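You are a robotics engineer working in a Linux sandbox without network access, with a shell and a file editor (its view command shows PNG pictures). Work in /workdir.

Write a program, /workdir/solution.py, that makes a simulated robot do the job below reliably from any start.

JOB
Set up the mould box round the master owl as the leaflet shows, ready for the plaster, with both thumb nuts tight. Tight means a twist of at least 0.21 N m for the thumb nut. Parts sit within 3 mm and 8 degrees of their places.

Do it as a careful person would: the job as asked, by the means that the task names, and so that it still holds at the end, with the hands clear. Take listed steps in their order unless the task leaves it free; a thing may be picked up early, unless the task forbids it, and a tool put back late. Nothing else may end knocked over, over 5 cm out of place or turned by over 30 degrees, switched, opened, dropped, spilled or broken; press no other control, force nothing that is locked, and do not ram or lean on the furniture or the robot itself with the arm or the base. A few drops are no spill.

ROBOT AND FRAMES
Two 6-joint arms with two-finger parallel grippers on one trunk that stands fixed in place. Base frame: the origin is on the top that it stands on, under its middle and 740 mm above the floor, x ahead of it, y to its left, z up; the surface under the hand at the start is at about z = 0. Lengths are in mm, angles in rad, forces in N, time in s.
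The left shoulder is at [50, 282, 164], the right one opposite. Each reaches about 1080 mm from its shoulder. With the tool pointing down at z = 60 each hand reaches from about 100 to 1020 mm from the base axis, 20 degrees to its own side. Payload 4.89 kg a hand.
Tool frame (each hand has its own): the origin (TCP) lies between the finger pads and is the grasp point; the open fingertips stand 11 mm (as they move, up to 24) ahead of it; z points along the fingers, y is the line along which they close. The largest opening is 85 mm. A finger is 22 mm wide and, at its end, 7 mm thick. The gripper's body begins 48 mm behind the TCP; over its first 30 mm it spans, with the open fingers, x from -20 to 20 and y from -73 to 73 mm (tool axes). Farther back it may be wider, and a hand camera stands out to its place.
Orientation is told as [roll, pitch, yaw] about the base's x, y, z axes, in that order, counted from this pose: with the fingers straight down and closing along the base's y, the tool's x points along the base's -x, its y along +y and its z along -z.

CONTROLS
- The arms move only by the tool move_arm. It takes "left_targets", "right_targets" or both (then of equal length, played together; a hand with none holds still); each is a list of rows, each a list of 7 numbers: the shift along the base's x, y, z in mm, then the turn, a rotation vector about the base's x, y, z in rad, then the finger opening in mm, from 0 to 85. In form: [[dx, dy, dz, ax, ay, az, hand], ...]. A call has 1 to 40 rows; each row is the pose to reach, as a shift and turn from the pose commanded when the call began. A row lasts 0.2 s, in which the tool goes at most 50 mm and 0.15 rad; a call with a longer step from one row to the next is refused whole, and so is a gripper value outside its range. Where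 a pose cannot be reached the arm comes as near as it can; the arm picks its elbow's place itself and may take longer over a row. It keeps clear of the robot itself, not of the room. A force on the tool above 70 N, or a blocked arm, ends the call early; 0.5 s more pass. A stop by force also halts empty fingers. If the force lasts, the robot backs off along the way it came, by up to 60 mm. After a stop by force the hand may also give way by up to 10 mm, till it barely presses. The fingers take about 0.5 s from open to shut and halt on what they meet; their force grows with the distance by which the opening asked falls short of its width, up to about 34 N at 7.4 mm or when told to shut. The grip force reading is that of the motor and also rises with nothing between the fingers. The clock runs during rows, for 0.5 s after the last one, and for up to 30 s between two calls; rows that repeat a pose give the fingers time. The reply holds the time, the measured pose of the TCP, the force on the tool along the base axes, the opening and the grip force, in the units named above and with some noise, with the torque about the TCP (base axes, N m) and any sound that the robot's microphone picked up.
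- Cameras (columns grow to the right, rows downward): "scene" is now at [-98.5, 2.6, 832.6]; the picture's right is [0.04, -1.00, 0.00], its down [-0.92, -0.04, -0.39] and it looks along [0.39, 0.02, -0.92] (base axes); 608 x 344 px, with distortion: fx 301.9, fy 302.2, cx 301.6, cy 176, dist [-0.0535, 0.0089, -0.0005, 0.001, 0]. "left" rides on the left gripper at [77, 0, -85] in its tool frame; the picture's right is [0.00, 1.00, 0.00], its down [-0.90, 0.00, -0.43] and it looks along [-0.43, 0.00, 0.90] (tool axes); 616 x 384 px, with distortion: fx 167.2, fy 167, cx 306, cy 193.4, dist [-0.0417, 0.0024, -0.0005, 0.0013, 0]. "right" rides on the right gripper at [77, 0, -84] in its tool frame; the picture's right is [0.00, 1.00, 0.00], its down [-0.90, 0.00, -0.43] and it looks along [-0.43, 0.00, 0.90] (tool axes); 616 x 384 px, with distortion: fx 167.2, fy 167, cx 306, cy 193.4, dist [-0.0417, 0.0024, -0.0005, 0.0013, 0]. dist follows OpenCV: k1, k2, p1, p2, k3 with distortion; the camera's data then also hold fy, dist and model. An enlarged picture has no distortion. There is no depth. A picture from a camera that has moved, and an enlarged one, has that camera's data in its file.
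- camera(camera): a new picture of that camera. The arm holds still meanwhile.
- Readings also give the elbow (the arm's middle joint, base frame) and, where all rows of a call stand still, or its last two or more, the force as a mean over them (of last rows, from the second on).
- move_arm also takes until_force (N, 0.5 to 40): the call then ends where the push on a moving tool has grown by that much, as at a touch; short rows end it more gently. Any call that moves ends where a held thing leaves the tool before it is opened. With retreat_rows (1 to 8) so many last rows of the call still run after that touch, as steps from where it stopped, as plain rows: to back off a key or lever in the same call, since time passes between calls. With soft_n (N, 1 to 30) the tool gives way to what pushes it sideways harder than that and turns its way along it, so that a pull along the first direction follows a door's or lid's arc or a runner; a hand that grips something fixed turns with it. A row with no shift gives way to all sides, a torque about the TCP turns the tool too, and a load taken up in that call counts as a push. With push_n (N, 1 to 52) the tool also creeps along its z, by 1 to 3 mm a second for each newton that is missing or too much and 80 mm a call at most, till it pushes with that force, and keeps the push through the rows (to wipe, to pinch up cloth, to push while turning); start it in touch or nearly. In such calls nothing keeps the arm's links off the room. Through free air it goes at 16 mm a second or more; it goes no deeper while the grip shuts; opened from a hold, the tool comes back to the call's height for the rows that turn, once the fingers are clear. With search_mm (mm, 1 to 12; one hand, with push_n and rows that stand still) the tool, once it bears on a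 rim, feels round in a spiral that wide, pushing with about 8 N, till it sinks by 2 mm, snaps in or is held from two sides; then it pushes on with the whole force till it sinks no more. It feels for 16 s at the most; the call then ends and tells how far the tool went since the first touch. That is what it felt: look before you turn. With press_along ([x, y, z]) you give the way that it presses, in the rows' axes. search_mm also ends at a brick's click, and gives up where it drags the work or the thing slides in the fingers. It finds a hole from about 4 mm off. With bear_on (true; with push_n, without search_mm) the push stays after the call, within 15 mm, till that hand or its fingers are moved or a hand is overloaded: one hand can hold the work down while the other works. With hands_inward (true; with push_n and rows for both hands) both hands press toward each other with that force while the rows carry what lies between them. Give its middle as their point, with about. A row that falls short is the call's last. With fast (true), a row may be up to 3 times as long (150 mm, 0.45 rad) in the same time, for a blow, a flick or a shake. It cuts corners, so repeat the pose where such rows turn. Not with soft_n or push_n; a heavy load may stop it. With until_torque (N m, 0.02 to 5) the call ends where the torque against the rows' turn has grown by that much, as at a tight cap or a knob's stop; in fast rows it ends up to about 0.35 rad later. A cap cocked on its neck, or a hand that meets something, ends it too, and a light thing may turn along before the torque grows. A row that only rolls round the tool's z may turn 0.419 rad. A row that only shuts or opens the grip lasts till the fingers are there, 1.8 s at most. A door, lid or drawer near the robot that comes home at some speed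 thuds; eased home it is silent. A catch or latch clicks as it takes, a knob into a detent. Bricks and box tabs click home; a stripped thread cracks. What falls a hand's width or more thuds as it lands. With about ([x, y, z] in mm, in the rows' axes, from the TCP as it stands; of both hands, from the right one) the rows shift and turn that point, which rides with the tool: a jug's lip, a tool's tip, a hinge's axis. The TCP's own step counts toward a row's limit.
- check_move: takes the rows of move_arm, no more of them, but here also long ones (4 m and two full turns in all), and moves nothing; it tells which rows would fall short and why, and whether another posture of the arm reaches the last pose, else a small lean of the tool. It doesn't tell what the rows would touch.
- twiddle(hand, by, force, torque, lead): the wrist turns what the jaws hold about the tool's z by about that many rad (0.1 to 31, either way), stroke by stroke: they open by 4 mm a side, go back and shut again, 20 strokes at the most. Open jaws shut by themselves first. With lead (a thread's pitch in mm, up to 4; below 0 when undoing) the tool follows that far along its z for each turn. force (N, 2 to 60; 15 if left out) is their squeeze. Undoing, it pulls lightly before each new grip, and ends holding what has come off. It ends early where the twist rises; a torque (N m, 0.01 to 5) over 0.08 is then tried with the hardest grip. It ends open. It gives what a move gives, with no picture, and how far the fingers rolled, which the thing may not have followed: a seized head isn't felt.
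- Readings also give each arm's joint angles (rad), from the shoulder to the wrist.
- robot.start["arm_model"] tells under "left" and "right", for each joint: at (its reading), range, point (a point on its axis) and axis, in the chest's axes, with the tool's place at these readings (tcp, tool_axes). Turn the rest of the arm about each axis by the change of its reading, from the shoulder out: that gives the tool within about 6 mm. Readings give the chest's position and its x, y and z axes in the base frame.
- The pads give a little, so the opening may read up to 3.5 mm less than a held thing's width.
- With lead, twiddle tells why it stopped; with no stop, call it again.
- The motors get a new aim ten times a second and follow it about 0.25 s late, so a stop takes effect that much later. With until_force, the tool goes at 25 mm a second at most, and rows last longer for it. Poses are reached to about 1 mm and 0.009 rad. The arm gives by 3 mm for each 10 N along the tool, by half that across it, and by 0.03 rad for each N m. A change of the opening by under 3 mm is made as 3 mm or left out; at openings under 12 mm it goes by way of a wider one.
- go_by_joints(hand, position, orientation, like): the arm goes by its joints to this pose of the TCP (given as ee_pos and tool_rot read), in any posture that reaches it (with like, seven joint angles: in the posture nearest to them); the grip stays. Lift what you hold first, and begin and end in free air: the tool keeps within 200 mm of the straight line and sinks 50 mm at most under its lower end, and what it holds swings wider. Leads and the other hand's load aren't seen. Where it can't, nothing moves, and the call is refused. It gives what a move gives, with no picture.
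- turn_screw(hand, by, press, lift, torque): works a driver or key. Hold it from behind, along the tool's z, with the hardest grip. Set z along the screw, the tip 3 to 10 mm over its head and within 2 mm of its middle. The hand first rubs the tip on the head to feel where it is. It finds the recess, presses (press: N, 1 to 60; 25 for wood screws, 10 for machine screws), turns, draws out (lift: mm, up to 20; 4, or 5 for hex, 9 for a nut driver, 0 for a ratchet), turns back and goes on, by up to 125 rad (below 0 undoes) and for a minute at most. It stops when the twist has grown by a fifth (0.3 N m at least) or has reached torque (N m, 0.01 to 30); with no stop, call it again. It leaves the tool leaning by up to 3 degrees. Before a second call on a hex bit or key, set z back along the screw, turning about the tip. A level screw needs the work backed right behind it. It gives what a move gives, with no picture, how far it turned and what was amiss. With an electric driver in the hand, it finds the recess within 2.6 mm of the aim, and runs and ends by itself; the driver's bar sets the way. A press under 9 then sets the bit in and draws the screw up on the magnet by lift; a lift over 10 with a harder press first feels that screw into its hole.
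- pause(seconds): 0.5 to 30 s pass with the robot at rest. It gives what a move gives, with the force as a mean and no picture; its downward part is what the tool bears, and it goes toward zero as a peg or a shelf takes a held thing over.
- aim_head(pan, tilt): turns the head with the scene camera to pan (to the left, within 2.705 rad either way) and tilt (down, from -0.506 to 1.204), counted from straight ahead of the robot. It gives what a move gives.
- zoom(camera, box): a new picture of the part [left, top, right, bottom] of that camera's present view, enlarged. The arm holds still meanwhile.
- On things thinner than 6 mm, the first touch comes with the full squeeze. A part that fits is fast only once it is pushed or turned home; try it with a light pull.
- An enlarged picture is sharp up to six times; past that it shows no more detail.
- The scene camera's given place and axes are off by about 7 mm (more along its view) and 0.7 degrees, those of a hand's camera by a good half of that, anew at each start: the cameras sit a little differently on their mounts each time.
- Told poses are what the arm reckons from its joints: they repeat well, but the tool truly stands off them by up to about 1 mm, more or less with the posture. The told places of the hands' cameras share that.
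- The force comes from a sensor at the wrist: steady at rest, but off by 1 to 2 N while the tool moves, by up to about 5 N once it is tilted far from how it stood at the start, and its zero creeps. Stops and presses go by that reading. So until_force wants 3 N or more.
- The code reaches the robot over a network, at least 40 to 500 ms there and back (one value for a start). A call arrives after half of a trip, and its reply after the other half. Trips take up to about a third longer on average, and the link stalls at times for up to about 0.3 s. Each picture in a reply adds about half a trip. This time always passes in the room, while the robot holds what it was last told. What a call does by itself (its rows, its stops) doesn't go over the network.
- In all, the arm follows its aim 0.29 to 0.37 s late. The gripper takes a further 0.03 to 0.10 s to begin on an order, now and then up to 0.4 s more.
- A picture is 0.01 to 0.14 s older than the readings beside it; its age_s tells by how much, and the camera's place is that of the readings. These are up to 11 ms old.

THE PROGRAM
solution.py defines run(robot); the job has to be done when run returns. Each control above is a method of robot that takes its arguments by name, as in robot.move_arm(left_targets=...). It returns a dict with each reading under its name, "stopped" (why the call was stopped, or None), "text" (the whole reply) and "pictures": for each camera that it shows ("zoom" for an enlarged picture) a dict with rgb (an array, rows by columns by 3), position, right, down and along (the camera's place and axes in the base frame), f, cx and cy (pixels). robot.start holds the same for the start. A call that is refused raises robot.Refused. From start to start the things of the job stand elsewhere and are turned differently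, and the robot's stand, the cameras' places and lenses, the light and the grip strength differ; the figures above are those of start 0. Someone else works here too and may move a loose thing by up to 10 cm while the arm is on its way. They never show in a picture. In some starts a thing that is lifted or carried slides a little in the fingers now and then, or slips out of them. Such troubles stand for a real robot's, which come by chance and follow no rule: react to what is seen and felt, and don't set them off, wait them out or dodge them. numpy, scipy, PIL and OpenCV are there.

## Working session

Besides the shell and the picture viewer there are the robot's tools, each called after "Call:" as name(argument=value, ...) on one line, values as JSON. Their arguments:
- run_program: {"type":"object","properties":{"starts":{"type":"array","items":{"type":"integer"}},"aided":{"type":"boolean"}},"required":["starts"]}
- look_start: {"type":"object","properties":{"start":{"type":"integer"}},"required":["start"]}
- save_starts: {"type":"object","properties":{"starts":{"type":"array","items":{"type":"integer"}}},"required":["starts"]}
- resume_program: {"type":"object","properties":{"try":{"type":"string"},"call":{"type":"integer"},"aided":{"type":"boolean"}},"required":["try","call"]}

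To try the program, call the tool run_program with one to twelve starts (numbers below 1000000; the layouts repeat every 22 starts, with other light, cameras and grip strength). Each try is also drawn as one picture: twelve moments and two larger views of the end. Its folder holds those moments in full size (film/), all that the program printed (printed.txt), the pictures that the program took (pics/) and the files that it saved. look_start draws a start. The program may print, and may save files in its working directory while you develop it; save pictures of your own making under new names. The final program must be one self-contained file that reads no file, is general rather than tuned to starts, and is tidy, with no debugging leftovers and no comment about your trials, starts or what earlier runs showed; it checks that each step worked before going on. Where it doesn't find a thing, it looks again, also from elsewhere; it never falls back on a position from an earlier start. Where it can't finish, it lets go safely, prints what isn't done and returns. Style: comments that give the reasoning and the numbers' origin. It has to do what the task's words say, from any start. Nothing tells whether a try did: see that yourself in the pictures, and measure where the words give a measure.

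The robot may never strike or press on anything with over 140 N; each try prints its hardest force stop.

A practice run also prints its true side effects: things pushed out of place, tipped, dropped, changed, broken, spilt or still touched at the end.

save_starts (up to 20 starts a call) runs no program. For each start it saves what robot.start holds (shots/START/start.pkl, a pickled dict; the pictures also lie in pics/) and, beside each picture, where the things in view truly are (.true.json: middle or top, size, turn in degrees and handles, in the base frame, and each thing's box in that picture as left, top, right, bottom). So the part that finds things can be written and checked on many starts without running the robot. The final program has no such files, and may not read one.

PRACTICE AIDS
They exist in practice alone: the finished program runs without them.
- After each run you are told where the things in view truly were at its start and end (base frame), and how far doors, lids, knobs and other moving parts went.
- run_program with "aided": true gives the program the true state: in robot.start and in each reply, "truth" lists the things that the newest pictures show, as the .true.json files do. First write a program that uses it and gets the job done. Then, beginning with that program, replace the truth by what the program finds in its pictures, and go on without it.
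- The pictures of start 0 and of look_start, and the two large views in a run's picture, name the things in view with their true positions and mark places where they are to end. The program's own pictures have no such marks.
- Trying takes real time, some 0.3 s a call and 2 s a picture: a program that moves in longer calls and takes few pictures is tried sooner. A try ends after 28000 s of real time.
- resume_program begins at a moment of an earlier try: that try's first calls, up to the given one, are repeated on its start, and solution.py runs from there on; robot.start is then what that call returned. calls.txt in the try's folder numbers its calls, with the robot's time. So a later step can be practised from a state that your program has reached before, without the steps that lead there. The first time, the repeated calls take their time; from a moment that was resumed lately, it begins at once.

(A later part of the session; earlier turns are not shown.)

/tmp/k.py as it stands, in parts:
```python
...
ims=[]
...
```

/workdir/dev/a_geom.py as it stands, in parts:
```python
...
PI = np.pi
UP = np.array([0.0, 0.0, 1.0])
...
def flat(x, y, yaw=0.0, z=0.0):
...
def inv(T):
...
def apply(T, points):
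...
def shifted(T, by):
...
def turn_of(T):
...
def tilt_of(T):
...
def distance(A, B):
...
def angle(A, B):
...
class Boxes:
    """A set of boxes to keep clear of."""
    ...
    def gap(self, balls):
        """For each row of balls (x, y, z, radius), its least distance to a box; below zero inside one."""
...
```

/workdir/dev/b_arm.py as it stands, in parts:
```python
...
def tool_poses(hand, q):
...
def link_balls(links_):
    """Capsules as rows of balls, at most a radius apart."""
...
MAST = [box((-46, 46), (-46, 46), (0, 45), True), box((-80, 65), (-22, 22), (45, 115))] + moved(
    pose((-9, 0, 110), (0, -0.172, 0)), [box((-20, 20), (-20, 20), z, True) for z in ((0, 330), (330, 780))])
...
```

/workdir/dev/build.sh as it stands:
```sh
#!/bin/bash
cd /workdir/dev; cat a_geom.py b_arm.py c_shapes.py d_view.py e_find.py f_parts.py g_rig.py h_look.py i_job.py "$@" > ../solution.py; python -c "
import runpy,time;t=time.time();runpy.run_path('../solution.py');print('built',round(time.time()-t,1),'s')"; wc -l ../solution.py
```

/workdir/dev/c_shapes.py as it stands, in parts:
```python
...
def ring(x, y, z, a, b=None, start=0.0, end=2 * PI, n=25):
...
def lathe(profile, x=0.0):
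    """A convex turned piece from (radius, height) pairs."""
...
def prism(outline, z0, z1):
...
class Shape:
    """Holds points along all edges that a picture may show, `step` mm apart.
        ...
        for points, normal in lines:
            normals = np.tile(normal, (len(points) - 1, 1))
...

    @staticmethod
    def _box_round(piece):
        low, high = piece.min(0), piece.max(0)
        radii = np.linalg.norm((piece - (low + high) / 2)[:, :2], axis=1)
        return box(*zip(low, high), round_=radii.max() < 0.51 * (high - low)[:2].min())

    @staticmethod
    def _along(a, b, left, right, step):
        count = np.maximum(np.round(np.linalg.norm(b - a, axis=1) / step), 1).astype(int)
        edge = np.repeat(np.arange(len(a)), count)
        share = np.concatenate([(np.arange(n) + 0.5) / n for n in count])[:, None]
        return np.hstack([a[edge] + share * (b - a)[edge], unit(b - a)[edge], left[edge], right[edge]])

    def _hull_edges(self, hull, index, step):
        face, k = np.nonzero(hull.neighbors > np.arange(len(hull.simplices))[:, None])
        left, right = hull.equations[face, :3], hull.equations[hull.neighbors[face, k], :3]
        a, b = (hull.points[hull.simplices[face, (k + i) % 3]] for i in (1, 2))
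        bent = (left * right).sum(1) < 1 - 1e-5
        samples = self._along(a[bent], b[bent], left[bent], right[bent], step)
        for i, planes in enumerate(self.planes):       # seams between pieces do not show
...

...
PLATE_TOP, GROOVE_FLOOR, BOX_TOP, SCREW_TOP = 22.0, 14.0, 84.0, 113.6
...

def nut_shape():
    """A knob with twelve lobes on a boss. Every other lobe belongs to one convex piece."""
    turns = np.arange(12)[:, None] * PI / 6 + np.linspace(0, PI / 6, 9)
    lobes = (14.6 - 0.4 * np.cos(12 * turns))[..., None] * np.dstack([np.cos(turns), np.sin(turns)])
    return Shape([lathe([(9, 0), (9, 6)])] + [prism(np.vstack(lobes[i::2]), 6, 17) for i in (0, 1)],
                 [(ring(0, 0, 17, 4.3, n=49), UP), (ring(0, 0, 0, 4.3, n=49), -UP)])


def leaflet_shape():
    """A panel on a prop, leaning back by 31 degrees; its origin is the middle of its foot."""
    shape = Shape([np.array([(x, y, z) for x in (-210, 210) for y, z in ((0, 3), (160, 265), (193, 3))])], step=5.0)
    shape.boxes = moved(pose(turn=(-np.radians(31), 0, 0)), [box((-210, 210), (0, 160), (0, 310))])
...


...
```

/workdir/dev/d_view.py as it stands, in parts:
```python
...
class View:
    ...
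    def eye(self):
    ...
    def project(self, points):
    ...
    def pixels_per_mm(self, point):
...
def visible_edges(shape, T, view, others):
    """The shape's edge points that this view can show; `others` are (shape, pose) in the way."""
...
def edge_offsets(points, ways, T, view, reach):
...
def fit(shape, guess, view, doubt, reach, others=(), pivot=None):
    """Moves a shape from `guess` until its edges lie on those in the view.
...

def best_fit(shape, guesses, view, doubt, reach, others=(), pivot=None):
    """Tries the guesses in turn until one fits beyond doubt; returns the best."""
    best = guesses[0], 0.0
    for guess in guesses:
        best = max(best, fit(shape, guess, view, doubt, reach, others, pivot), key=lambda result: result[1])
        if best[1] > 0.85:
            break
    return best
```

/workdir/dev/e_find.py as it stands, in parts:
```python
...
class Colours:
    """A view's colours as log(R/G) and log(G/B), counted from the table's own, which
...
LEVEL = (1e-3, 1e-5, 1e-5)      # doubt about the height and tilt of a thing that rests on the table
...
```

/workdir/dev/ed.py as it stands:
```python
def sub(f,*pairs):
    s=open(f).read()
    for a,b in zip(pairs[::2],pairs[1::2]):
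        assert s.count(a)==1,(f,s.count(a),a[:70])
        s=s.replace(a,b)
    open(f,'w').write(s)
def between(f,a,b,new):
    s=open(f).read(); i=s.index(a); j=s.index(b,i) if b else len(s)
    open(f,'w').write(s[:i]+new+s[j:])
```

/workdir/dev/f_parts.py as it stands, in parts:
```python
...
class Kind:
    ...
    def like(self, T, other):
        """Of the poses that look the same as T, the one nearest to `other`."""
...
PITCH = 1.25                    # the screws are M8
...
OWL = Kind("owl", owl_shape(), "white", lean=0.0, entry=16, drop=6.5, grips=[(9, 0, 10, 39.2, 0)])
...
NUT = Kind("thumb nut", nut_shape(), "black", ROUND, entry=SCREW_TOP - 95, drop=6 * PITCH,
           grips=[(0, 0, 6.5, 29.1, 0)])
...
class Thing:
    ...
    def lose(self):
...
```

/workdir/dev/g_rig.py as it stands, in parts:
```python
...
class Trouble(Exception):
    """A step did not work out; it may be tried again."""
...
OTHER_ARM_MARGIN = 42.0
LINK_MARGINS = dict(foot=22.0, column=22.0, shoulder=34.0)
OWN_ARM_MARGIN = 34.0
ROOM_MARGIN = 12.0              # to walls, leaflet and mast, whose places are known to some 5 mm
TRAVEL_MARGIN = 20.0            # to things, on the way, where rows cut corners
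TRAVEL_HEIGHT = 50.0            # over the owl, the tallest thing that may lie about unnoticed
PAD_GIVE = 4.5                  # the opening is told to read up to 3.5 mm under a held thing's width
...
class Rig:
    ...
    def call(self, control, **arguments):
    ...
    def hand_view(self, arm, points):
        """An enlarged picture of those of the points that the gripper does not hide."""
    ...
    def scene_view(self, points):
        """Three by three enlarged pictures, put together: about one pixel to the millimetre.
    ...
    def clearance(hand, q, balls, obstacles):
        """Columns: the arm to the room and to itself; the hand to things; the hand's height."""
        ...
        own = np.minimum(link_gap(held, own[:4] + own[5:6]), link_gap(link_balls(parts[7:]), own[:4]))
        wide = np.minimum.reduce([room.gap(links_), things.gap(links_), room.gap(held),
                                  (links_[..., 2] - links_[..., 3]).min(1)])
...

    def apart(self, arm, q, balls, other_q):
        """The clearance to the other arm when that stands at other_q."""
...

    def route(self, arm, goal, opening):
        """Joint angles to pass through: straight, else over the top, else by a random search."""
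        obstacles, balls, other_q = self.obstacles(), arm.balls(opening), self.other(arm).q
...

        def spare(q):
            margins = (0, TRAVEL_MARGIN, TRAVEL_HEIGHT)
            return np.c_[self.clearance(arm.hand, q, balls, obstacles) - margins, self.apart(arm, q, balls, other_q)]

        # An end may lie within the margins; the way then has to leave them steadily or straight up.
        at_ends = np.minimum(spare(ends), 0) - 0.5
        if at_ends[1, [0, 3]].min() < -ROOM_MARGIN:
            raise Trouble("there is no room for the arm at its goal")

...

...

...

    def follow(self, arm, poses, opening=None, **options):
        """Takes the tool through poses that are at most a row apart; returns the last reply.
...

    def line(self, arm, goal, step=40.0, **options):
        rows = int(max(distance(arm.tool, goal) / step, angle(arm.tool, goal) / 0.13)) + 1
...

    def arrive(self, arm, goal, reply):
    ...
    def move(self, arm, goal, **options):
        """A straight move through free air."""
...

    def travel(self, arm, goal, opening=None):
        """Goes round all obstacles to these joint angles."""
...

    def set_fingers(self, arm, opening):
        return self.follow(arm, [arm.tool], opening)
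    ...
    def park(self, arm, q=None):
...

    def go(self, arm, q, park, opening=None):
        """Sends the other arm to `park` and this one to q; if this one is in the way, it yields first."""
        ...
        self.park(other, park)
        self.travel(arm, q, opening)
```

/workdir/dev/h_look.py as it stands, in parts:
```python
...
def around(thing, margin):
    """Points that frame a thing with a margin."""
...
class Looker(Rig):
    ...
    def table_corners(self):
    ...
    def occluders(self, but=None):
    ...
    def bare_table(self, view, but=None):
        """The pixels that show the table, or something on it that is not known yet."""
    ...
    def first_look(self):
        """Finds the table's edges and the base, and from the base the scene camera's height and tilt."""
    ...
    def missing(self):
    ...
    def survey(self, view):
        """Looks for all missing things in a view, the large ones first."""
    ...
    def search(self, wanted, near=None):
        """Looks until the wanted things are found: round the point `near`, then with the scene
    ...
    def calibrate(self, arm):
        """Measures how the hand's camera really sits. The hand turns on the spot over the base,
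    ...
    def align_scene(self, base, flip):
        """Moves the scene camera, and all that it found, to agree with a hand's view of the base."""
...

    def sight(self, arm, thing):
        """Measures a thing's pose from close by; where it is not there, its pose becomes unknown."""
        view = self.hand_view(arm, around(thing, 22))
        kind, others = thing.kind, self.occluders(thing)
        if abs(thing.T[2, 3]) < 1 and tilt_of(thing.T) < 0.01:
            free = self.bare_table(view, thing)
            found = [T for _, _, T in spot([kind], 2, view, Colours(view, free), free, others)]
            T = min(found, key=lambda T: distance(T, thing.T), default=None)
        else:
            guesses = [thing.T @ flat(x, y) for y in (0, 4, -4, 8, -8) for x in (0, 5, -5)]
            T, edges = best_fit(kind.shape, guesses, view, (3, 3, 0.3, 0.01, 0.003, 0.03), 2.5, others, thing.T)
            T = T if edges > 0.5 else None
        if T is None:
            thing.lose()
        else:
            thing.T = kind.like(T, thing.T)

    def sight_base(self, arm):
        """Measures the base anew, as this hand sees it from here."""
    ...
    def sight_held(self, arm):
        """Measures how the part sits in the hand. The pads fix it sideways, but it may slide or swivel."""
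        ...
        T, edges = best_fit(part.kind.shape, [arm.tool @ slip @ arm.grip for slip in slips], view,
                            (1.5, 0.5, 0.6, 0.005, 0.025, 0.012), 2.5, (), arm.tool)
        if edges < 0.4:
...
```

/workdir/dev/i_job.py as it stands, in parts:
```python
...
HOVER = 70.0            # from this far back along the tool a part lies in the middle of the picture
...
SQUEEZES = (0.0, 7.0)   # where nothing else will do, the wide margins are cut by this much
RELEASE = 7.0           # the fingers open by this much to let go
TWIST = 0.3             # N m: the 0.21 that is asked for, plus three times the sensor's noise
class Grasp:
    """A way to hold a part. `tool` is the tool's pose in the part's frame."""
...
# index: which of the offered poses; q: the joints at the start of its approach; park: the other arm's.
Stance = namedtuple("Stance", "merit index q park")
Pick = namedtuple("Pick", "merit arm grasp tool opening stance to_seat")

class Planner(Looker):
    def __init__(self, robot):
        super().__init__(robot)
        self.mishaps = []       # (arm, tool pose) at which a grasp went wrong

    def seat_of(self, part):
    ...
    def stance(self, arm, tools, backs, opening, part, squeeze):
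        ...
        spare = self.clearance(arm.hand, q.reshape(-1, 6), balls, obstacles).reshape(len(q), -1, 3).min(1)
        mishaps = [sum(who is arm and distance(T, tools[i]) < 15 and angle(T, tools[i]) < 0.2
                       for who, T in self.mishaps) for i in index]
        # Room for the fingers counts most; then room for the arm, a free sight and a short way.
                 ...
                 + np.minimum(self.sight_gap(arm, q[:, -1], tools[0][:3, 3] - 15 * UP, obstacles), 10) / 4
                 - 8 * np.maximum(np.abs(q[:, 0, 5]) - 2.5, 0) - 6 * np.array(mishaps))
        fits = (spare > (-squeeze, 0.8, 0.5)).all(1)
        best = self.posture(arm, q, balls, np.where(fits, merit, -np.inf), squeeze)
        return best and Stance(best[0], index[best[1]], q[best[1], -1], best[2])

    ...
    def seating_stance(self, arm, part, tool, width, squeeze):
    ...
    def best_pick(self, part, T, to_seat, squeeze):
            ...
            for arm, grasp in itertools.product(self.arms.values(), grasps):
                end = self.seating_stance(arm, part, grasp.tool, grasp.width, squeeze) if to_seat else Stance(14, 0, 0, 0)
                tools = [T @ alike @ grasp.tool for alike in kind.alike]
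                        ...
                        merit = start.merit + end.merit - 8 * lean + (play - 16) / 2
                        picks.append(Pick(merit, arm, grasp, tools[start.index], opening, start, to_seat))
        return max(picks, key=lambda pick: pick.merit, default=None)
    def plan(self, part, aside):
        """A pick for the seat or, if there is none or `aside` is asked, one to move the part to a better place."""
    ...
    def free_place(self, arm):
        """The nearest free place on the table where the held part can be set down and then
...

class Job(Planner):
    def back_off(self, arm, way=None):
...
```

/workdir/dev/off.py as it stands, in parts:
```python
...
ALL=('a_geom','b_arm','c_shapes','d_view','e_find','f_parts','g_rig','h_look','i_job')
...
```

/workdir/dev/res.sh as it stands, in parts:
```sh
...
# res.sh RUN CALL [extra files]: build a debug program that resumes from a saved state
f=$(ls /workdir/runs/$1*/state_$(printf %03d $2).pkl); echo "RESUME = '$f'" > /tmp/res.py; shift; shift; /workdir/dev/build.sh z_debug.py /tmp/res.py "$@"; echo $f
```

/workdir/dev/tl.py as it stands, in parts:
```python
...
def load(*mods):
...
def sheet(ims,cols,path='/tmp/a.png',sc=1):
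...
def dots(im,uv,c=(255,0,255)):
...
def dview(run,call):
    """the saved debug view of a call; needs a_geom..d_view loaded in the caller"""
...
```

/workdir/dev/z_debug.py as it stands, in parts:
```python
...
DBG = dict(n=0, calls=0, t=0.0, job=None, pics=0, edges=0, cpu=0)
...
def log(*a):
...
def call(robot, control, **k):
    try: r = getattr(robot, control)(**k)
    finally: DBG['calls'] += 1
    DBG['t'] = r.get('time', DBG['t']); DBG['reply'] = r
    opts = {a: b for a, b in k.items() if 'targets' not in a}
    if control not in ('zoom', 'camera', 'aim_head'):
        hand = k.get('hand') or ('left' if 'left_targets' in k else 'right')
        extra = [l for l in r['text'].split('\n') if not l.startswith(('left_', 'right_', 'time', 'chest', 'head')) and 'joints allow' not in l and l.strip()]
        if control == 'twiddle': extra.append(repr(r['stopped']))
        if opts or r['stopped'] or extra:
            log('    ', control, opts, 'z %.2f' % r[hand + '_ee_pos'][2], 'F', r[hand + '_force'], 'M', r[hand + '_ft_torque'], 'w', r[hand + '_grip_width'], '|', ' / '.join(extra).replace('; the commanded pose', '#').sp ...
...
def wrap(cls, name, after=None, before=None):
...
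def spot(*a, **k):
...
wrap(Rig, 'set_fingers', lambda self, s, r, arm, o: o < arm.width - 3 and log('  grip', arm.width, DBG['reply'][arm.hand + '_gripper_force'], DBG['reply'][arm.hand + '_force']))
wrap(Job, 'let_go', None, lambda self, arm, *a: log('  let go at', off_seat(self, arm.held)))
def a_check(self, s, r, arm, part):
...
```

View /tmp/a.png

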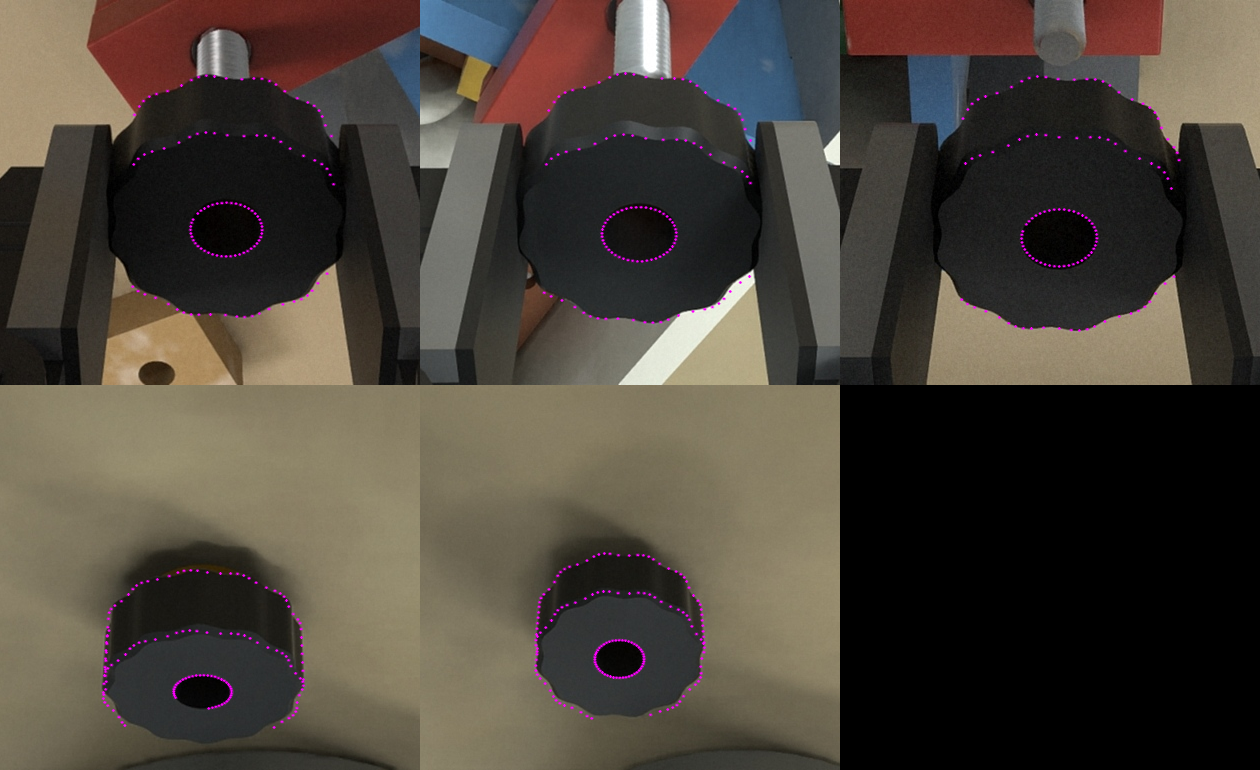

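```bash
cd /workdir/dev; cat > t9.py <<'E'
from off import *
load(*ALL)
from scipy.optimize import minimize
def shape(p):
    R,A,z0,z1,ch,cw,hr=p
    turns = np.arange(12)[:, None] * PI / 6 + np.linspace(0, PI / 6, 9)
    lobes = (R - A * np.cos(12 * turns))[..., None] * np.dstack([np.cos(turns), np.sin(turns)])
    P=[np.vstack([prism(np.vstack(lobes[i::2]), z0+ch, z1-ch),prism(np.vstack(lobes[i::2])*(1-cw/R), z0, z1)]) for i in (0, 1)]
    return Shape([lathe([(9, 0), (9, z0)])] + P,[(ring(0, 0, z1, hr, n=49), UP)])
V=[]
for run,c in (('015_start1',386),('015_start2',370),('015_start5',332),('014',351),('015_start5',348),('015_start5',352),('015_start1',376),('015_start2',360)):
    v,d=dview(run,c); i=d['focus'][0]; T0=d['before'][i]
    if T0[2,3]>5:
        tool=min((a[0] for a in d['arms'].values()),key=lambda t:distance(t,T0)); V.append([v,tool@inv(Grasp(*NUT.grips[0],0,0).tool),(1.5,1,.4,.004,.004,.3),tool])
    else: V.append([v,T0,(2,2,*LEVEL,.3),None])
p=np.array([14.6,.4,6,17,.9,.9,4.3]); S=shape(p)
for x in V: x[1]=max((fit(S,x[1]@flat(0,0,a),x[0],x[2],2,(),x[3]) for a in (0,.13,.26,.39)),key=lambda r:r[1])[0]
def cost(p,show=False):
    S=shape(p);c=0;out=[]
    for v,T0,doubt,pv in V:
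        T,e=fit(S,T0,v,doubt,.6,(),pv); pts,w=visible_edges(S,T,v,()); sc=v.pixels_per_mm(T[:3,3])
        _,_,o,f=edge_offsets(pts,w,T,v,.8*sc); c+=np.mean(np.where(f,np.minimum(np.abs(o)/sc,.6),.45)); out.append(round(e,2))
    if show: print(p,c/len(V),out)
    return c/len(V)
cost(p,1)
for step in (.4,.2,.1):
  for _ in range(2):
    for i in range(7):
        c=[(cost(q),tuple(q)) for k in (-1,0,1) for q in [p+np.eye(7)[i]*k*step*(.4 if i==1 else 1)] if q.min()>.05]; p=np.array(min(c)[1])
  cost(p,1)
S=shape(p);ims=[]
for v,T0,doubt,pv in V:
    T,e=fit(S,T0,v,doubt,1,(),pv)
    if pv is not None:
        T2,e2=fit(S,T,v,(1.5,1,1.5,.01,.06,.1),2.5,(),pv); D=inv(pv)@T2@inv(T)@pv; print(D[:3,3],1000*turn_of(D),e2)
    im=v.rgb.copy(); dots(im,v.project(apply(T,visible_edges(S,T,v,())[0]))); ims.append(im[:,100:520])
sheet(ims[:6],3)
E
time python t9.py
```

```text
[14.6  0.4  6.  17.   0.9  0.9  4.3] 0.1583112384464906 [0.91, 0.9, 0.91, 0.84, 0.79, 0.87, 0.91, 0.83]
[14.6  0.4  5.6 17.4  0.9  0.9  4.3] 0.1254216388363318 [0.93, 0.96, 0.94, 0.87, 0.95, 0.94, 0.9, 0.85]
[14.4   0.48  5.2  17.4   1.1   0.9   4.3 ] 0.10098099130990912 [0.93, 0.96, 0.93, 0.86, 0.94, 0.94, 0.87, 0.8]
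[14.5   0.48  5.3  17.4   1.1   0.9   4.3 ] 0.09490747531217172 [0.92, 0.96, 0.93, 0.86, 0.96, 0.95, 0.92, 0.85]
[-0.19  0.    0.24] [-0.16  0.56 -0.65] 0.9235668789808917
[-0.13 -0.02  0.1 ] [-1.27  3.96 -0.43] 0.9664429530201343
[-0.02  0.    0.01] [0.34 1.21 0.01] 0.93125
[-0.2   0.01  0.21] [ 0.19  2.81 -1.49] 0.8562091503267973
real	0m11.638s
user	0m11.816s
sys	0m0.098s
```

View /tmp/a.png

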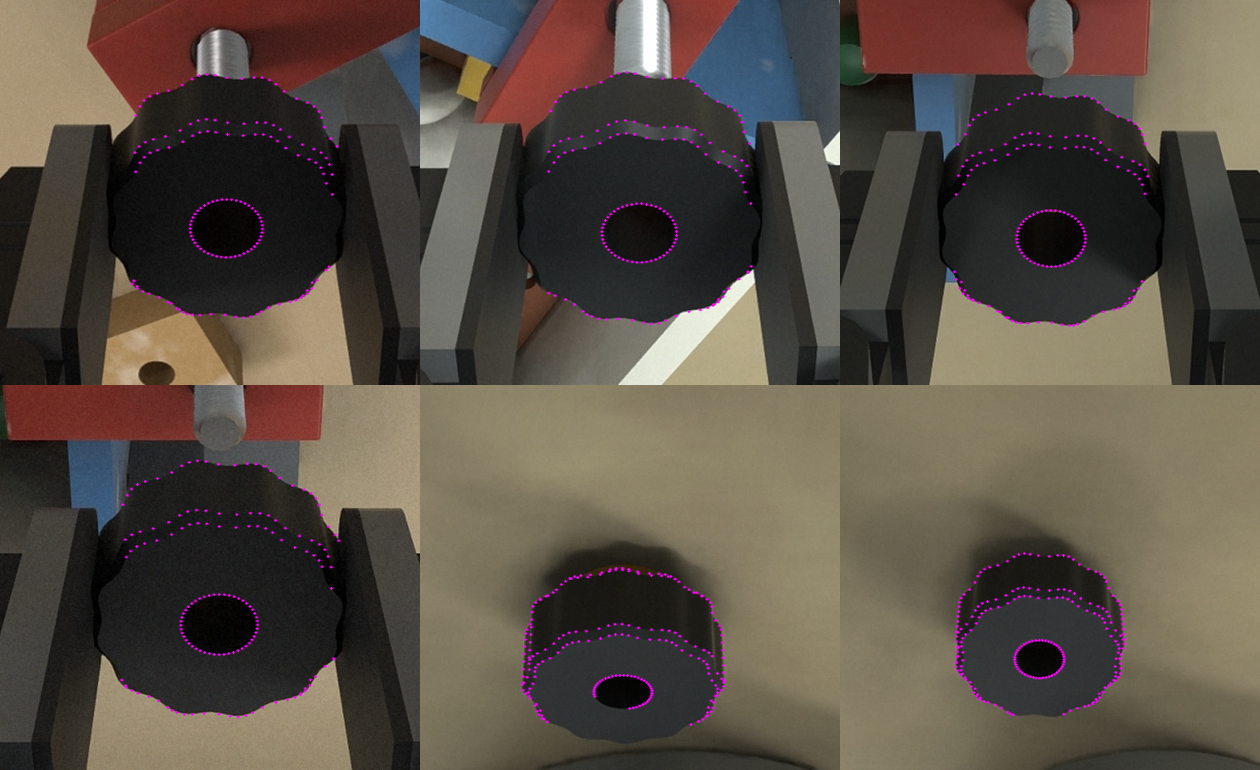

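```bash
cd /workdir/dev; python - <<'E'
from ed import *
between('c_shapes.py','def nut_shape():','def leaflet_shape','''def nut_shape():
    """A chamfered knob with twelve lobes, on a boss. Every other lobe belongs to one convex piece."""
    turns = np.arange(12)[:, None] * PI / 6 + np.linspace(0, PI / 6, 7)
    lobes = (14.5 - 0.5 * np.cos(12 * turns))[..., None] * np.dstack([np.cos(turns), np.sin(turns)])
    halves = [np.vstack(lobes[i::2]) for i in (0, 1)]
    return Shape([lathe([(9, 0), (9, 5.3)])]
                 + [np.vstack([prism(half, 6.4, 16.3), prism(0.94 * half, 5.3, 17.4)]) for half in halves],
                 [(ring(0, 0, 17.4, 4.3, n=49), UP), (ring(0, 0, 0, 4.3, n=49), -UP)])


''')
between('d_view.py','def best_fit(',None,'''def best_fit(shape, guesses, view, doubt, reach, others=(), pivot=None):
    """Tries the guesses, the likeliest first, until one fits beyond doubt. A later one has to fit clearly better."""
    best = guesses[0], 0.0
    for guess in guesses:
        T, edges = fit(shape, guess, view, doubt, reach, others, pivot)
        best = (T, edges) if edges > best[1] + 0.06 else best
        if best[1] > 0.85:
            break
    return best
''')
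sub('g_rig.py','LINK_MARGINS = dict(foot=22.0, column=22.0, shoulder=34.0)','LINK_MARGINS = dict(foot=30.0, column=26.0, shoulder=34.0)',
'''OWN_ARM_MARGIN = 34.0
''','''OWN_ARM_MARGIN = 34.0
MAST_MARGIN = 36.0              # of the upper arm, elbow and forearm
''',
'''        wide = np.minimum.reduce([room.gap(links_),''','''        own = np.minimum(own, Boxes(MAST).gap(link_balls(parts[3:6])) - MAST_MARGIN)
        wide = np.minimum.reduce([room.gap(links_),''')
between('g_rig.py','    def follow(self','    def line(self','''    @staticmethod
    def rows(arm, start, poses):
        targets = [[*(T[:3, 3] - start[:3, 3]), *turn_of(T @ inv(start)), arm.opening] for T in poses]
        return {arm.hand + "_targets": np.round(targets, 5).tolist()}

    def follow(self, arm, poses, opening=None, **options):
        """Takes the tool through poses that are at most a row apart; returns the last reply.
        The rows count from the measured pose, which takes up the arm's own small error."""
        arm.opening = arm.opening if opening is None else opening
        start = arm.tool
        while poses:
            part, poses = poses[:22], poses[22:]        # 22 rows turn by less than half a turn
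            reply = self.call("move_arm", **self.rows(arm, start, part), **options)
            if reply["stopped"]:
                break
            start = part[-1]
        return reply

''')
between('g_rig.py','    def travel(self','    def set_fingers','''    def travel(self, arm, goal, opening=None, then=()):
        """Goes round all obstacles to these joint angles, if the robot agrees that it can get
        there and on to the poses `then`; where it cannot, it would stray from the way."""
        for wary in (0, 20):
            way, poses = self.route(arm, goal, max(arm.width, opening or 0), wary), []
            for a, b in zip(way, way[1:]):
                fine = tool_poses(arm.hand, np.linspace(a, b, 11))
                rows = 10 * max(max(distance(A, B) / 45, angle(A, B) / 0.135) for A, B in zip(fine, fine[1:]))
                rows = int(max(rows, np.abs(b - a).max() / 0.2)) + 1
                # Each corner is repeated, so that the arm, which lags, does not cut it.
                poses += [*tool_poses(arm.hand, np.linspace(a, b, rows + 1)[1:]), fine[-1]]
            trial = poses[::-1 - len(poses) // 38][::-1] + list(then)
            if "would meet" not in self.call("check_move", **self.rows(arm, arm.tool, trial))["text"]:
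                return self.arrive(arm, poses[-1], self.follow(arm, poses, opening))
        raise Trouble(f"the {arm.hand} arm would come too near the robot itself")

''')
sub('g_rig.py','def route(self, arm, goal, opening):\n        """Joint angles to pass through: straight, else over the top, else by a random search."""',
 'def route(self, arm, goal, opening, wary):\n        """Joint angles to pass through: straight, else over the top, else by a random search.\n        The margins to the room and the robot are widened by `wary`."""',
'''            margins = (0, TRAVEL_MARGIN, TRAVEL_HEIGHT)
            return np.c_[self.clearance(arm.hand, q, balls, obstacles) - margins, self.apart(arm, q, balls, other_q)]
''','''            return (np.c_[self.clearance(arm.hand, q, balls, obstacles), self.apart(arm, q, balls, other_q)]
                    - (wary, TRAVEL_MARGIN, TRAVEL_HEIGHT, wary))
''','.min() < -ROOM_MARGIN:','.min() + wary < -ROOM_MARGIN:',
'def go(self, arm, q, park, opening=None):','def go(self, arm, q, park, opening=None, then=()):','self.travel(arm, q, opening)','self.travel(arm, q, opening, then)')
between('h_look.py','    def sight(self','    def sight_base','''    def sight(self, arm, thing):
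        """Measures a thing's pose from close by; where it is not there, its pose becomes unknown."""
        view = self.hand_view(arm, around(thing, 22))
        kind, others = thing.kind, self.occluders(thing)
        on_table = abs(thing.T[2, 3]) < 1 and tilt_of(thing.T) < 0.01
        guesses = [thing.T @ flat(x, y) for y in (0, 4, -4, 8, -8) for x in (0, 5, -5)]
        doubt = (3, 3, *LEVEL, 0.1) if on_table else (3, 3, 0.3, 0.01, 0.003, 0.03)
        T, edges = best_fit(kind.shape, guesses[:1] if on_table else guesses, view, doubt, 2.5, others, thing.T)
        if on_table and edges < 0.85:
            free = self.bare_table(view, thing)
            for _, _, found in spot([kind], 2, view, Colours(view, free), free, others)[::-1]:
                T, edges = found, 1.0
        if edges > 0.6:
            thing.T = T
        else:
            thing.lose()

''')
sub('h_look.py','''                            (1.5, 0.5, 0.6, 0.005, 0.025, 0.012), 2.5, (), arm.tool)''','''                            (1.5, 0.5, 0.6, 0.005, 0.025, 0.1 if part.kind is NUT else 0.012), 2.5, (), arm.tool)''',
'''            for _, _, found in spot([kind], 2, view, Colours(view, free), free, others)[::-1]:
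                T, edges = found, 1.0
''','''            if found := [T for _, _, T in spot([kind], 2, view, Colours(view, free), free, others)]:
                T, edges = min(found, key=lambda T: distance(T, thing.T)), 1.0
''')
sub('i_job.py','''        mishaps = [sum(who is arm and distance(T, tools[i]) < 15 and angle(T, tools[i]) < 0.2
                       for who, T in self.mishaps) for i in index]''','''        mishaps = [sum(6 if angle(T, tools[i]) < 0.2 else 1 for who, T in self.mishaps
                       if who is arm and distance(T, tools[i]) < 25) for i in index]''',' - 6 * np.array(mishaps))',' - mishaps)',
'''self.mishaps = []       # (arm, tool pose) at which a grasp went wrong''','''self.mishaps = []       # (arm, tool pose) at which something went wrong''',
'''Stance = namedtuple("Stance", "merit index q park")
Pick = namedtuple("Pick", "merit arm grasp tool opening stance to_seat")''','''Stance = namedtuple("Stance", "merit index tool q park")
Pick = namedtuple("Pick", "merit arm grasp opening stance to_seat")''',
'Stance(best[0], index[best[1]], q[best[1], -1], best[2])','Stance(best[0], index[best[1]], tools[index[best[1]]], q[best[1], -1], best[2])',
'Stance(14, 0, 0, 0)','Stance(14, 0, 0, 0, 0)','Pick(merit, arm, grasp, tools[start.index], opening, start, to_seat)','Pick(merit, arm, grasp, opening, start, to_seat)')
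between('i_job.py','class Job(Planner):',None,'''# Where a part is tried, counted from its seat: the arm's joints move in steps, which scatters
# the hand by 0.4 mm, sight errs by as much again, and the fits have about 0.8 mm of play.
PECKS = [(0, 0), (0, 0)] + [(r * np.cos(t), r * np.sin(t)) for r in (0.9, 1.7) for t in np.arange(7) * 6 * PI / 7]


class Job(Planner):
    def take_stance(self, arm, stance, opening=None):
        self.mishaps.append((arm, stance.tool))
        self.go(arm, stance.q, stance.park, opening, then=[stance.tool])
        self.mishaps.pop()

    def back_off(self, arm, way=None):
        self.move(arm, shifted(arm.tool, -HOVER * arm.tool[:3, 2] if way is None else way), step=20)

    def take(self, part, aside):
        """Picks a part up; returns the pick."""
        sure = False
        for _ in range(6):
            if part.T is None:
                self.search([part], near=part.last_place)
            pick = self.plan(part, aside)
            arm, tool, expected = pick.arm, pick.stance.tool, part.T
            self.take_stance(arm, pick.stance, pick.opening)
            if sure:
                break
            self.sight(arm, part)
            sure = part.T is not None and distance(part.T, expected) < 10
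        else:
            raise Trouble(f"the {part.kind.name} does not stay put")
        self.line(arm, tool, until_force=5)
        if distance(arm.tool, tool) > 2.5:
            self.mishaps.append((arm, tool))
            raise Trouble(f"the hand did not get down to the {part.kind.name}")
        self.set_fingers(arm, 0)
        if not -PAD_GIVE < arm.width - pick.grasp.width < 2.5:
            width = arm.width
            self.set_fingers(arm, pick.opening)
            raise Trouble(f"the fingers closed to {width} mm on the {part.kind.name}")
        # The pads have centred the part and turned it square to them.
        grip = shifted(inv(tool) @ part.T, (inv(arm.tool) @ tool)[:3, 3] * (1, 0, 1))
        if part.kind is NUT and part.T[2, 3] > BOX_TOP:
            self.unscrew(arm)
        arm.held, arm.grip, arm.gripped = part, grip, pick.grasp.width
        self.back_off(arm)
        return pick

    def let_go(self, arm):
        arm.held = None
        self.set_fingers(arm, arm.gripped + RELEASE)

    def put_aside(self, arm):
        target, stance = self.free_place(arm)
        self.take_stance(arm, stance)
        self.sight_held(arm)
        self.move(arm, shifted(target, 12 * UP) @ inv(arm.grip))
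        self.line(arm, shifted(target, -3 * UP) @ inv(arm.grip), step=2.5, until_force=3)
        if arm.held.T[2, 3] - target[2, 3] > 4:
            raise Trouble(f"something lies where the {arm.held.kind.name} was to be put")
        arm.held.T = target
        self.let_go(arm)
        self.back_off(arm)

    def line_up(self, arm):
        """Brings the held part to just above its guides, going by sight; returns its seat."""
        part, kind = arm.held, arm.held.kind
        for height in (kind.entry + 7, kind.entry + 3):
            self.sight_base(arm)
            self.sight_held(arm)
            seat = kind.like(self.seat_of(part), part.T)
            self.move(arm, shifted(seat, height * UP) @ inv(arm.grip))
        return seat

    def insert(self, arm):
        """Lowers the held part into its seat. Where it bears on a rim it is lifted and tried
        a little to one side; rubbing it round instead would drag the loose boards over."""
        part, kind = arm.held, arm.held.kind
        home = shifted(self.line_up(arm), kind.drop * UP)
        for i, (x, y) in enumerate(PECKS):
            if i:
                self.line(arm, home @ flat(x, y, 0, part.T[2, 3] - home[2, 3] + 3) @ inv(arm.grip))
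            self.line(arm, home @ flat(x, y, 0, 0 if kind is OWL else -2.5) @ inv(arm.grip), step=2.5, until_force=5)
            if part.T[2, 3] - home[2, 3] < 2.5:
                return
        raise Trouble(f"the {kind.name} does not go in")

    def seat(self, arm):
        part = arm.held
        for squeeze in SQUEEZES:
            if stance := self.seating_stance(arm, part, inv(arm.grip), arm.gripped, squeeze):
                break
        else:
            return self.put_aside(arm)
        self.take_stance(arm, stance)
        self.insert(arm)
        if part.kind is NUT:
            self.tighten(arm)
        else:
            self.let_go(arm)
            part.T = shifted(part.T, -part.kind.drop * UP)
        self.back_off(arm, 50 * UP)
        self.check(arm, part)

    def tighten(self, arm):
        """Runs the nut down until it has twice in a row stood the twist asked for. The hand ends open."""
        part, arm.held, stands = arm.held, None, 0
        lowest = arm.tool[2, 3] - NUT.drop - 3      # any lower, and the nut has not followed the fingers
        for _ in range(7):                          # a call makes two and a half of the six turns
            reply = self.call("twiddle", hand=arm.hand, by=31, lead=PITCH, torque=TWIST)
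            part.T, arm.opening = arm.tool @ arm.grip, arm.width
            stands = stands + 1 if "torque asked" in reply["text"] else 0
            if stands == 2:
                return
            if arm.tool[2, 3] < lowest:
                break
        raise Trouble("the thumb nut does not get tight")

    def unscrew(self, arm):
        """Takes a nut off its thread for a fresh start. The hand ends shut once the nut is free."""
        width = arm.width
        for _ in range(5):
            self.call("twiddle", hand=arm.hand, by=-31, lead=-PITCH, force=30)
            if arm.width < width + 3:
                return
        arm.opening = arm.width
        raise Trouble("the thumb nut does not come off")

    def check(self, arm, part):
        self.sight_base(arm)
        view = self.hand_view(arm, around(part, 6))
        seat = part.kind.like(self.seat_of(part), part.T)
        spin = 0.1 if part.kind is NUT else 0.03
        T, edges = best_fit(part.kind.shape, [seat, part.T, seat @ flat(0, 0, 2 * spin)], view,
                            (1.5, 1.5, 1.0, 0.03, 0.03, spin), 2.5, self.occluders(part), seat)
        part.T, seat = T, part.kind.like(seat, T)
        # A little under the 3 mm and 8 degrees that are allowed, since sight errs too.
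        part.done = edges > 0.4 and distance(T, seat) < 2.4 and angle(T, seat) < 0.11
        if not part.done:
            raise Trouble(f"the {part.kind.name} is not in its place")

    def withdraw(self):
        """After a trouble, lifts each hand that is down among the things."""
        for arm in self.arms.values():
            if arm.tool[2, 3] < BOX_TOP + 60:
                self.line(arm, shifted(arm.tool, 50 * (UP if arm.held else -arm.tool[:3, 2])), until_force=15)

    def assemble(self, part):
        failures = 0
        for _ in range(12):
            try:
                arm = next((arm for arm in self.arms.values() if arm.held), None)
                to_seat = failures % 3 != 2
                if not arm:
                    _, arm, *_, to_seat = self.take(part, aside=False)
                (self.seat if to_seat else self.put_aside)(arm)
                if part.done:
                    return
            except Trouble as trouble:
                print(f"Trying again: {trouble}.")
                failures += 1
                if failures > 3 or "not found" in str(trouble): raise
                self.withdraw()
        raise Trouble(f"the {part.kind.name} could not be seated")

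    def prepare(self):
        self.first_look()
        for i, arm in enumerate(self.arms.values()):
            base, flip = self.calibrate(arm)
            if i == 0:
                self.align_scene(base, flip)
            if self.missing():
                self.survey(self.scene_view(self.table_corners()))
        if self.missing():
            self.search(self.parts)

    def run(self):
        self.prepare()
        for part in self.parts:
            if not part.done:
                self.assemble(part)
        for arm in self.arms.values():
            self.park(arm)


def run(robot):
    Job(robot).run()
''')
sub('z_debug.py',"    if control not in ('zoom', 'camera', 'aim_head'):","    if control == 'check_move':\n        if 'every row' not in r['text']: log('CHECK_MOVE', len(next(iter(k.values()))), r['text'][:250])\n    elif control not in ('zoom', 'camera', 'aim_head'):",
"        if control == 'twiddle': extra.append(repr(r['stopped']))\n","",
"wrap(Job, 'let_go'","wrap(Job, 'insert', lambda self, s, r, arm: log('  PECKS', (DBG['calls'] - DBG['lined'] + 1) // 2))\nwrap(Job, 'line_up', lambda self, s, r, arm: DBG.update(lined=DBG['calls']))\nwrap(Job, 'let_go'",
"try: r = getattr(robot, control)(**k)\n    finally","try: r = getattr(robot, control)(**k)\n    except robot.Refused as e: log('REFUSED', control, e); raise\n    finally")
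E
./build.sh z_debug.py
```

```text
built 0.5 s
1830 ../solution.py
```

Call:
run_program(starts=[6,7,8,9], aided=true)

```text
start 6: the program ran to its end; ended at 97 s after 88 calls; force stops 0; side effects: none; picture: runs/018_start6/film.png
truly, at the start (base frame, mm): mould base middle [331.0, -37.0, 57.0], turned -96.0 degrees; long mould board middle [349.0, 227.0, 41.0], turned -76.0 degrees; short mould board middle [259.0, 205.0, 37.0], turned -76.0 degrees; long mould board middle [393.0, 237.0, 41.0], turned -76.0 degrees; short mould board middle [304.0, 216.0, 37.0], turned -76.0 degrees; clay bed half middle [192.0, -488.0, 8.0], turned -107.0 degrees; clay bed half middle [253.0, -298.0, 8.0], turned -93.0 degrees; master owl middle [170.0, -92.0, 19.0], turned 59.0 degrees; register stud middle [571.0, -429.0, 12.0], turned 39.0 degrees; register stud middle [455.0, -27.0, 12.0], turned -47.0 degrees; register stud middle [468.0, -88.0, 12.0], turned -59.0 degrees; clamp claw middle [333.0, -280.0, 9.0], turned 48.0 degrees; clamp claw middle [341.0, -468.0, 9.0], turned -109.0 degrees; thumb nut middle [197.0, 143.0, 9.0], turned 11.0 degrees; thumb nut middle [458.0, 147.0, 9.0], turned -72.0 degrees; mould leaflet middle [624.0, -42.0, 133.0], turned -92.0 degrees
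truly, at the end (base frame, mm): mould base middle [331.0, -37.0, 57.0], turned -96.0 degrees; long mould board middle [349.0, 227.0, 41.0], turned -76.0 degrees; short mould board middle [259.0, 205.0, 37.0], turned -76.0 degrees; long mould board middle [393.0, 237.0, 41.0], turned -76.0 degrees; short mould board middle [304.0, 216.0, 37.0], turned -76.0 degrees; clay bed half middle [192.0, -488.0, 8.0], turned -107.0 degrees; clay bed half middle [354.0, -39.0, 30.0], turned -96.0 degrees; master owl middle [170.0, -92.0, 19.0], turned 59.0 degrees; pouring plug middle [148.0, -318.0, 13.0], turned -3.0 degrees; register stud middle [571.0, -429.0, 12.0], turned 39.0 degrees; register stud middle [455.0, -27.0, 12.0], turned -47.0 degrees; register stud middle [84.0, -162.0, 12.0], turned 100.0 degrees; register stud middle [468.0, -88.0, 12.0], turned -59.0 degrees; clamp claw middle [333.0, -280.0, 9.0], turned 48.0 degrees; clamp claw middle [341.0, -468.0, 9.0], turned -109.0 degrees; thumb nut middle [197.0, 143.0, 9.0], turned 11.0 degrees
Trying again: no hand can get at the clay half.
Trying again: no hand can get at the clay half.
Trying again: no hand can get at the clay half.
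Trying again: no hand can get at the clay half.
[88] <run_path>.Trouble: no hand can get at the clay half
[88] END 97 s x...............

start 7: the program ran to its end; ended at 543 s after 403 calls; force stops 0; side effects: none; picture: runs/018_start7/film.png
truly, at the start (base frame, mm): mould base middle [151.0, 96.0, 57.0], turned 91.0 degrees; long mould board middle [413.0, 276.0, 41.0], turned -80.0 degrees; short mould board middle [322.0, 260.0, 37.0], turned -80.0 degrees; long mould board middle [458.0, 284.0, 41.0], turned -80.0 degrees; short mould board middle [367.0, 268.0, 37.0], turned -80.0 degrees; clay bed half middle [67.0, -132.0, 8.0], turned 110.0 degrees; clay bed half middle [347.0, -196.0, 8.0], turned -123.0 degrees; master owl middle [434.0, 30.0, 19.0], turned 133.0 degrees; pouring plug middle [326.0, 3.0, 13.0], turned 146.0 degrees; register stud middle [455.0, -66.0, 12.0], turned 123.0 degrees; register stud middle [258.0, -309.0, 12.0], turned 164.0 degrees; register stud middle [386.0, -43.0, 12.0], turned -89.0 degrees; clamp claw middle [89.0, -279.0, 9.0], turned -148.0 degrees; clamp claw middle [505.0, -372.0, 9.0], turned -100.0 degrees; mould leaflet middle [610.0, 86.0, 133.0], turned -88.0 degrees; stud block middle [442.0, -195.0, 8.0], turned -90.0 degrees
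truly, at the end (base frame, mm): mould base middle [151.0, 96.0, 57.0], turned 91.0 degrees; long mould board middle [202.0, 97.0, 49.0], turned -89.0 degrees; short mould board middle [153.0, 23.0, 53.0], turned 0.0 degrees; long mould board middle [102.0, 96.0, 49.0], turned -89.0 degrees; short mould board middle [151.0, 170.0, 53.0], turned 1.0 degrees; clay bed half middle [173.0, 97.0, 30.0], turned 91.0 degrees; clay bed half middle [129.0, 96.0, 30.0], turned 91.0 degrees; master owl middle [152.0, 86.0, 41.0], turned 91.0 degrees; pouring plug middle [150.0, 147.0, 35.0], turned 90.0 degrees; register stud middle [119.0, 42.0, 40.0], turned 154.0 degrees; register stud middle [183.0, 147.0, 40.0], turned 123.0 degrees; register stud middle [185.0, 42.0, 40.0], turned -95.0 degrees; clamp claw middle [152.0, 8.0, 87.0], turned -89.0 degrees; clamp claw middle [151.0, 186.0, 87.0], turned 91.0 degrees; thumb nut middle [142.0, 349.0, 9.0], turned -52.0 degrees; thumb nut middle [191.0, 301.0, 9.0], turned -64.0 degrees
Trying again: the fingers closed to 0.0 mm on the thumb nut.
Trying again: there is no room for the arm at its goal.
Trying again: there is no room for the arm at its goal.
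Trying again: there is no room for the arm at its goal.
[403] <run_path>.Trouble: there is no room for the arm at its goal
[403] END 543 s xxxxxxxxxxxxxx..

start 8: the program ran to its end; ended at 1109 s after 489 calls; force stops 0; side effects: none; picture: runs/018_start8/film.png
truly, at the start (base frame, mm): mould base middle [306.0, -55.0, 57.0], turned -90.0 degrees; long mould board middle [389.0, 222.0, 41.0], turned -91.0 degrees; short mould board middle [297.0, 224.0, 37.0], turned -91.0 degrees; long mould board middle [435.0, 221.0, 41.0], turned -91.0 degrees; short mould board middle [343.0, 223.0, 37.0], turned -91.0 degrees; clay bed half middle [275.0, -285.0, 8.0], turned -99.0 degrees; clay bed half middle [75.0, -187.0, 8.0], turned 160.0 degrees; master owl middle [347.0, -422.0, 19.0], turned -176.0 degrees; register stud middle [430.0, -134.0, 12.0], turned -157.0 degrees; register stud middle [416.0, -3.0, 12.0], turned -93.0 degrees; register stud middle [614.0, -251.0, 12.0], turned -12.0 degrees; clamp claw middle [142.0, -3.0, 9.0], turned -135.0 degrees; thumb nut middle [98.0, 64.0, 9.0], turned 102.0 degrees; thumb nut middle [92.0, 195.0, 9.0], turned 137.0 degrees; mould leaflet middle [594.0, 84.0, 133.0], turned -95.0 degrees; board rack middle [366.0, 222.0, 9.0], turned -91.0 degrees
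truly, at the end (base frame, mm): mould base middle [305.0, -55.0, 57.0], turned -90.0 degrees; long mould board middle [255.0, -55.0, 49.0], turned -90.0 degrees; short mould board middle [305.0, 19.0, 53.0], turned 180.0 degrees; long mould board middle [355.0, -56.0, 49.0], turned -90.0 degrees; short mould board middle [305.0, -130.0, 53.0], turned 180.0 degrees; clay bed half middle [282.0, -56.0, 30.0], turned -91.0 degrees; clay bed half middle [328.0, -55.0, 30.0], turned -90.0 degrees; master owl middle [306.0, -43.0, 41.0], turned -90.0 degrees; pouring plug middle [305.0, -106.0, 35.0], turned -90.0 degrees; register stud middle [338.0, -105.0, 40.0], turned -97.0 degrees; register stud middle [273.0, -1.0, 40.0], turned -100.0 degrees; register stud middle [339.0, -2.0, 40.0], turned -20.0 degrees; clamp claw middle [304.0, -145.0, 87.0], turned -90.0 degrees; clamp claw middle [306.0, 34.0, 87.0], turned 90.0 degrees; thumb nut middle [305.0, -153.0, 104.0], turned 67.0 degrees; thumb nut middle [306.0, 43.0, 104.0], turned 95.0 degrees
Trying again: no free way was found.
[489] END 1108 s xxxxxxxxxxxxxxxx

start 9: the program ran to its end; ended at 948 s after 456 calls; force stops 0; side effects: none; picture: runs/018_start9/film.png
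truly, at the start (base frame, mm): mould base middle [321.0, -32.0, 57.0], turned -91.0 degrees; long mould board middle [432.0, 251.0, 41.0], turned -95.0 degrees; short mould board middle [341.0, 258.0, 37.0], turned -95.0 degrees; long mould board middle [478.0, 247.0, 41.0], turned -95.0 degrees; short mould board middle [387.0, 255.0, 37.0], turned -95.0 degrees; clay bed half middle [93.0, -211.0, 8.0], turned -11.0 degrees; clay bed half middle [326.0, -303.0, 8.0], turned 17.0 degrees; master owl middle [496.0, -468.0, 19.0], turned 89.0 degrees; pouring plug middle [16.0, -286.0, 13.0], turned -84.0 degrees; register stud middle [484.0, -29.0, 12.0], turned 25.0 degrees; register stud middle [379.0, -374.0, 12.0], turned 116.0 degrees; register stud middle [369.0, -529.0, 12.0], turned -129.0 degrees; register stud middle [293.0, -391.0, 12.0], turned -165.0 degrees; clamp claw middle [186.0, -54.0, 9.0], turned 59.0 degrees; thumb nut middle [146.0, 92.0, 9.0], turned -75.0 degrees; thumb nut middle [110.0, 216.0, 9.0], turned -12.0 degrees
truly, at the end (base frame, mm): mould base middle [320.0, -33.0, 57.0], turned -91.0 degrees; long mould board middle [270.0, -32.0, 49.0], turned -91.0 degrees; short mould board middle [321.0, 42.0, 53.0], turned 179.0 degrees; long mould board middle [370.0, -33.0, 49.0], turned 89.0 degrees; short mould board middle [319.0, -107.0, 53.0], turned 179.0 degrees; clay bed half middle [298.0, -32.0, 30.0], turned -90.0 degrees; clay bed half middle [343.0, -33.0, 30.0], turned -91.0 degrees; master owl middle [319.0, -20.0, 41.0], turned -91.0 degrees; pouring plug middle [319.0, -84.0, 35.0], turned -91.0 degrees; register stud middle [354.0, 21.0, 40.0], turned 23.0 degrees; register stud middle [352.0, -83.0, 40.0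], turned 142.0 degrees; register stud middle [288.0, 22.0, 40.0], turned -75.0 degrees; clamp claw middle [320.0, -123.0, 87.0], turned -91.0 degrees; clamp claw middle [321.0, 56.0, 87.0], turned 90.0 degrees; thumb nut middle [319.0, -131.0, 104.0], turned -107.0 degrees; thumb nut middle [321.0, 65.0, 104.0], turned -51.0 degrees
[456] END 948 s xxxxxxxxxxxxxxxx
```

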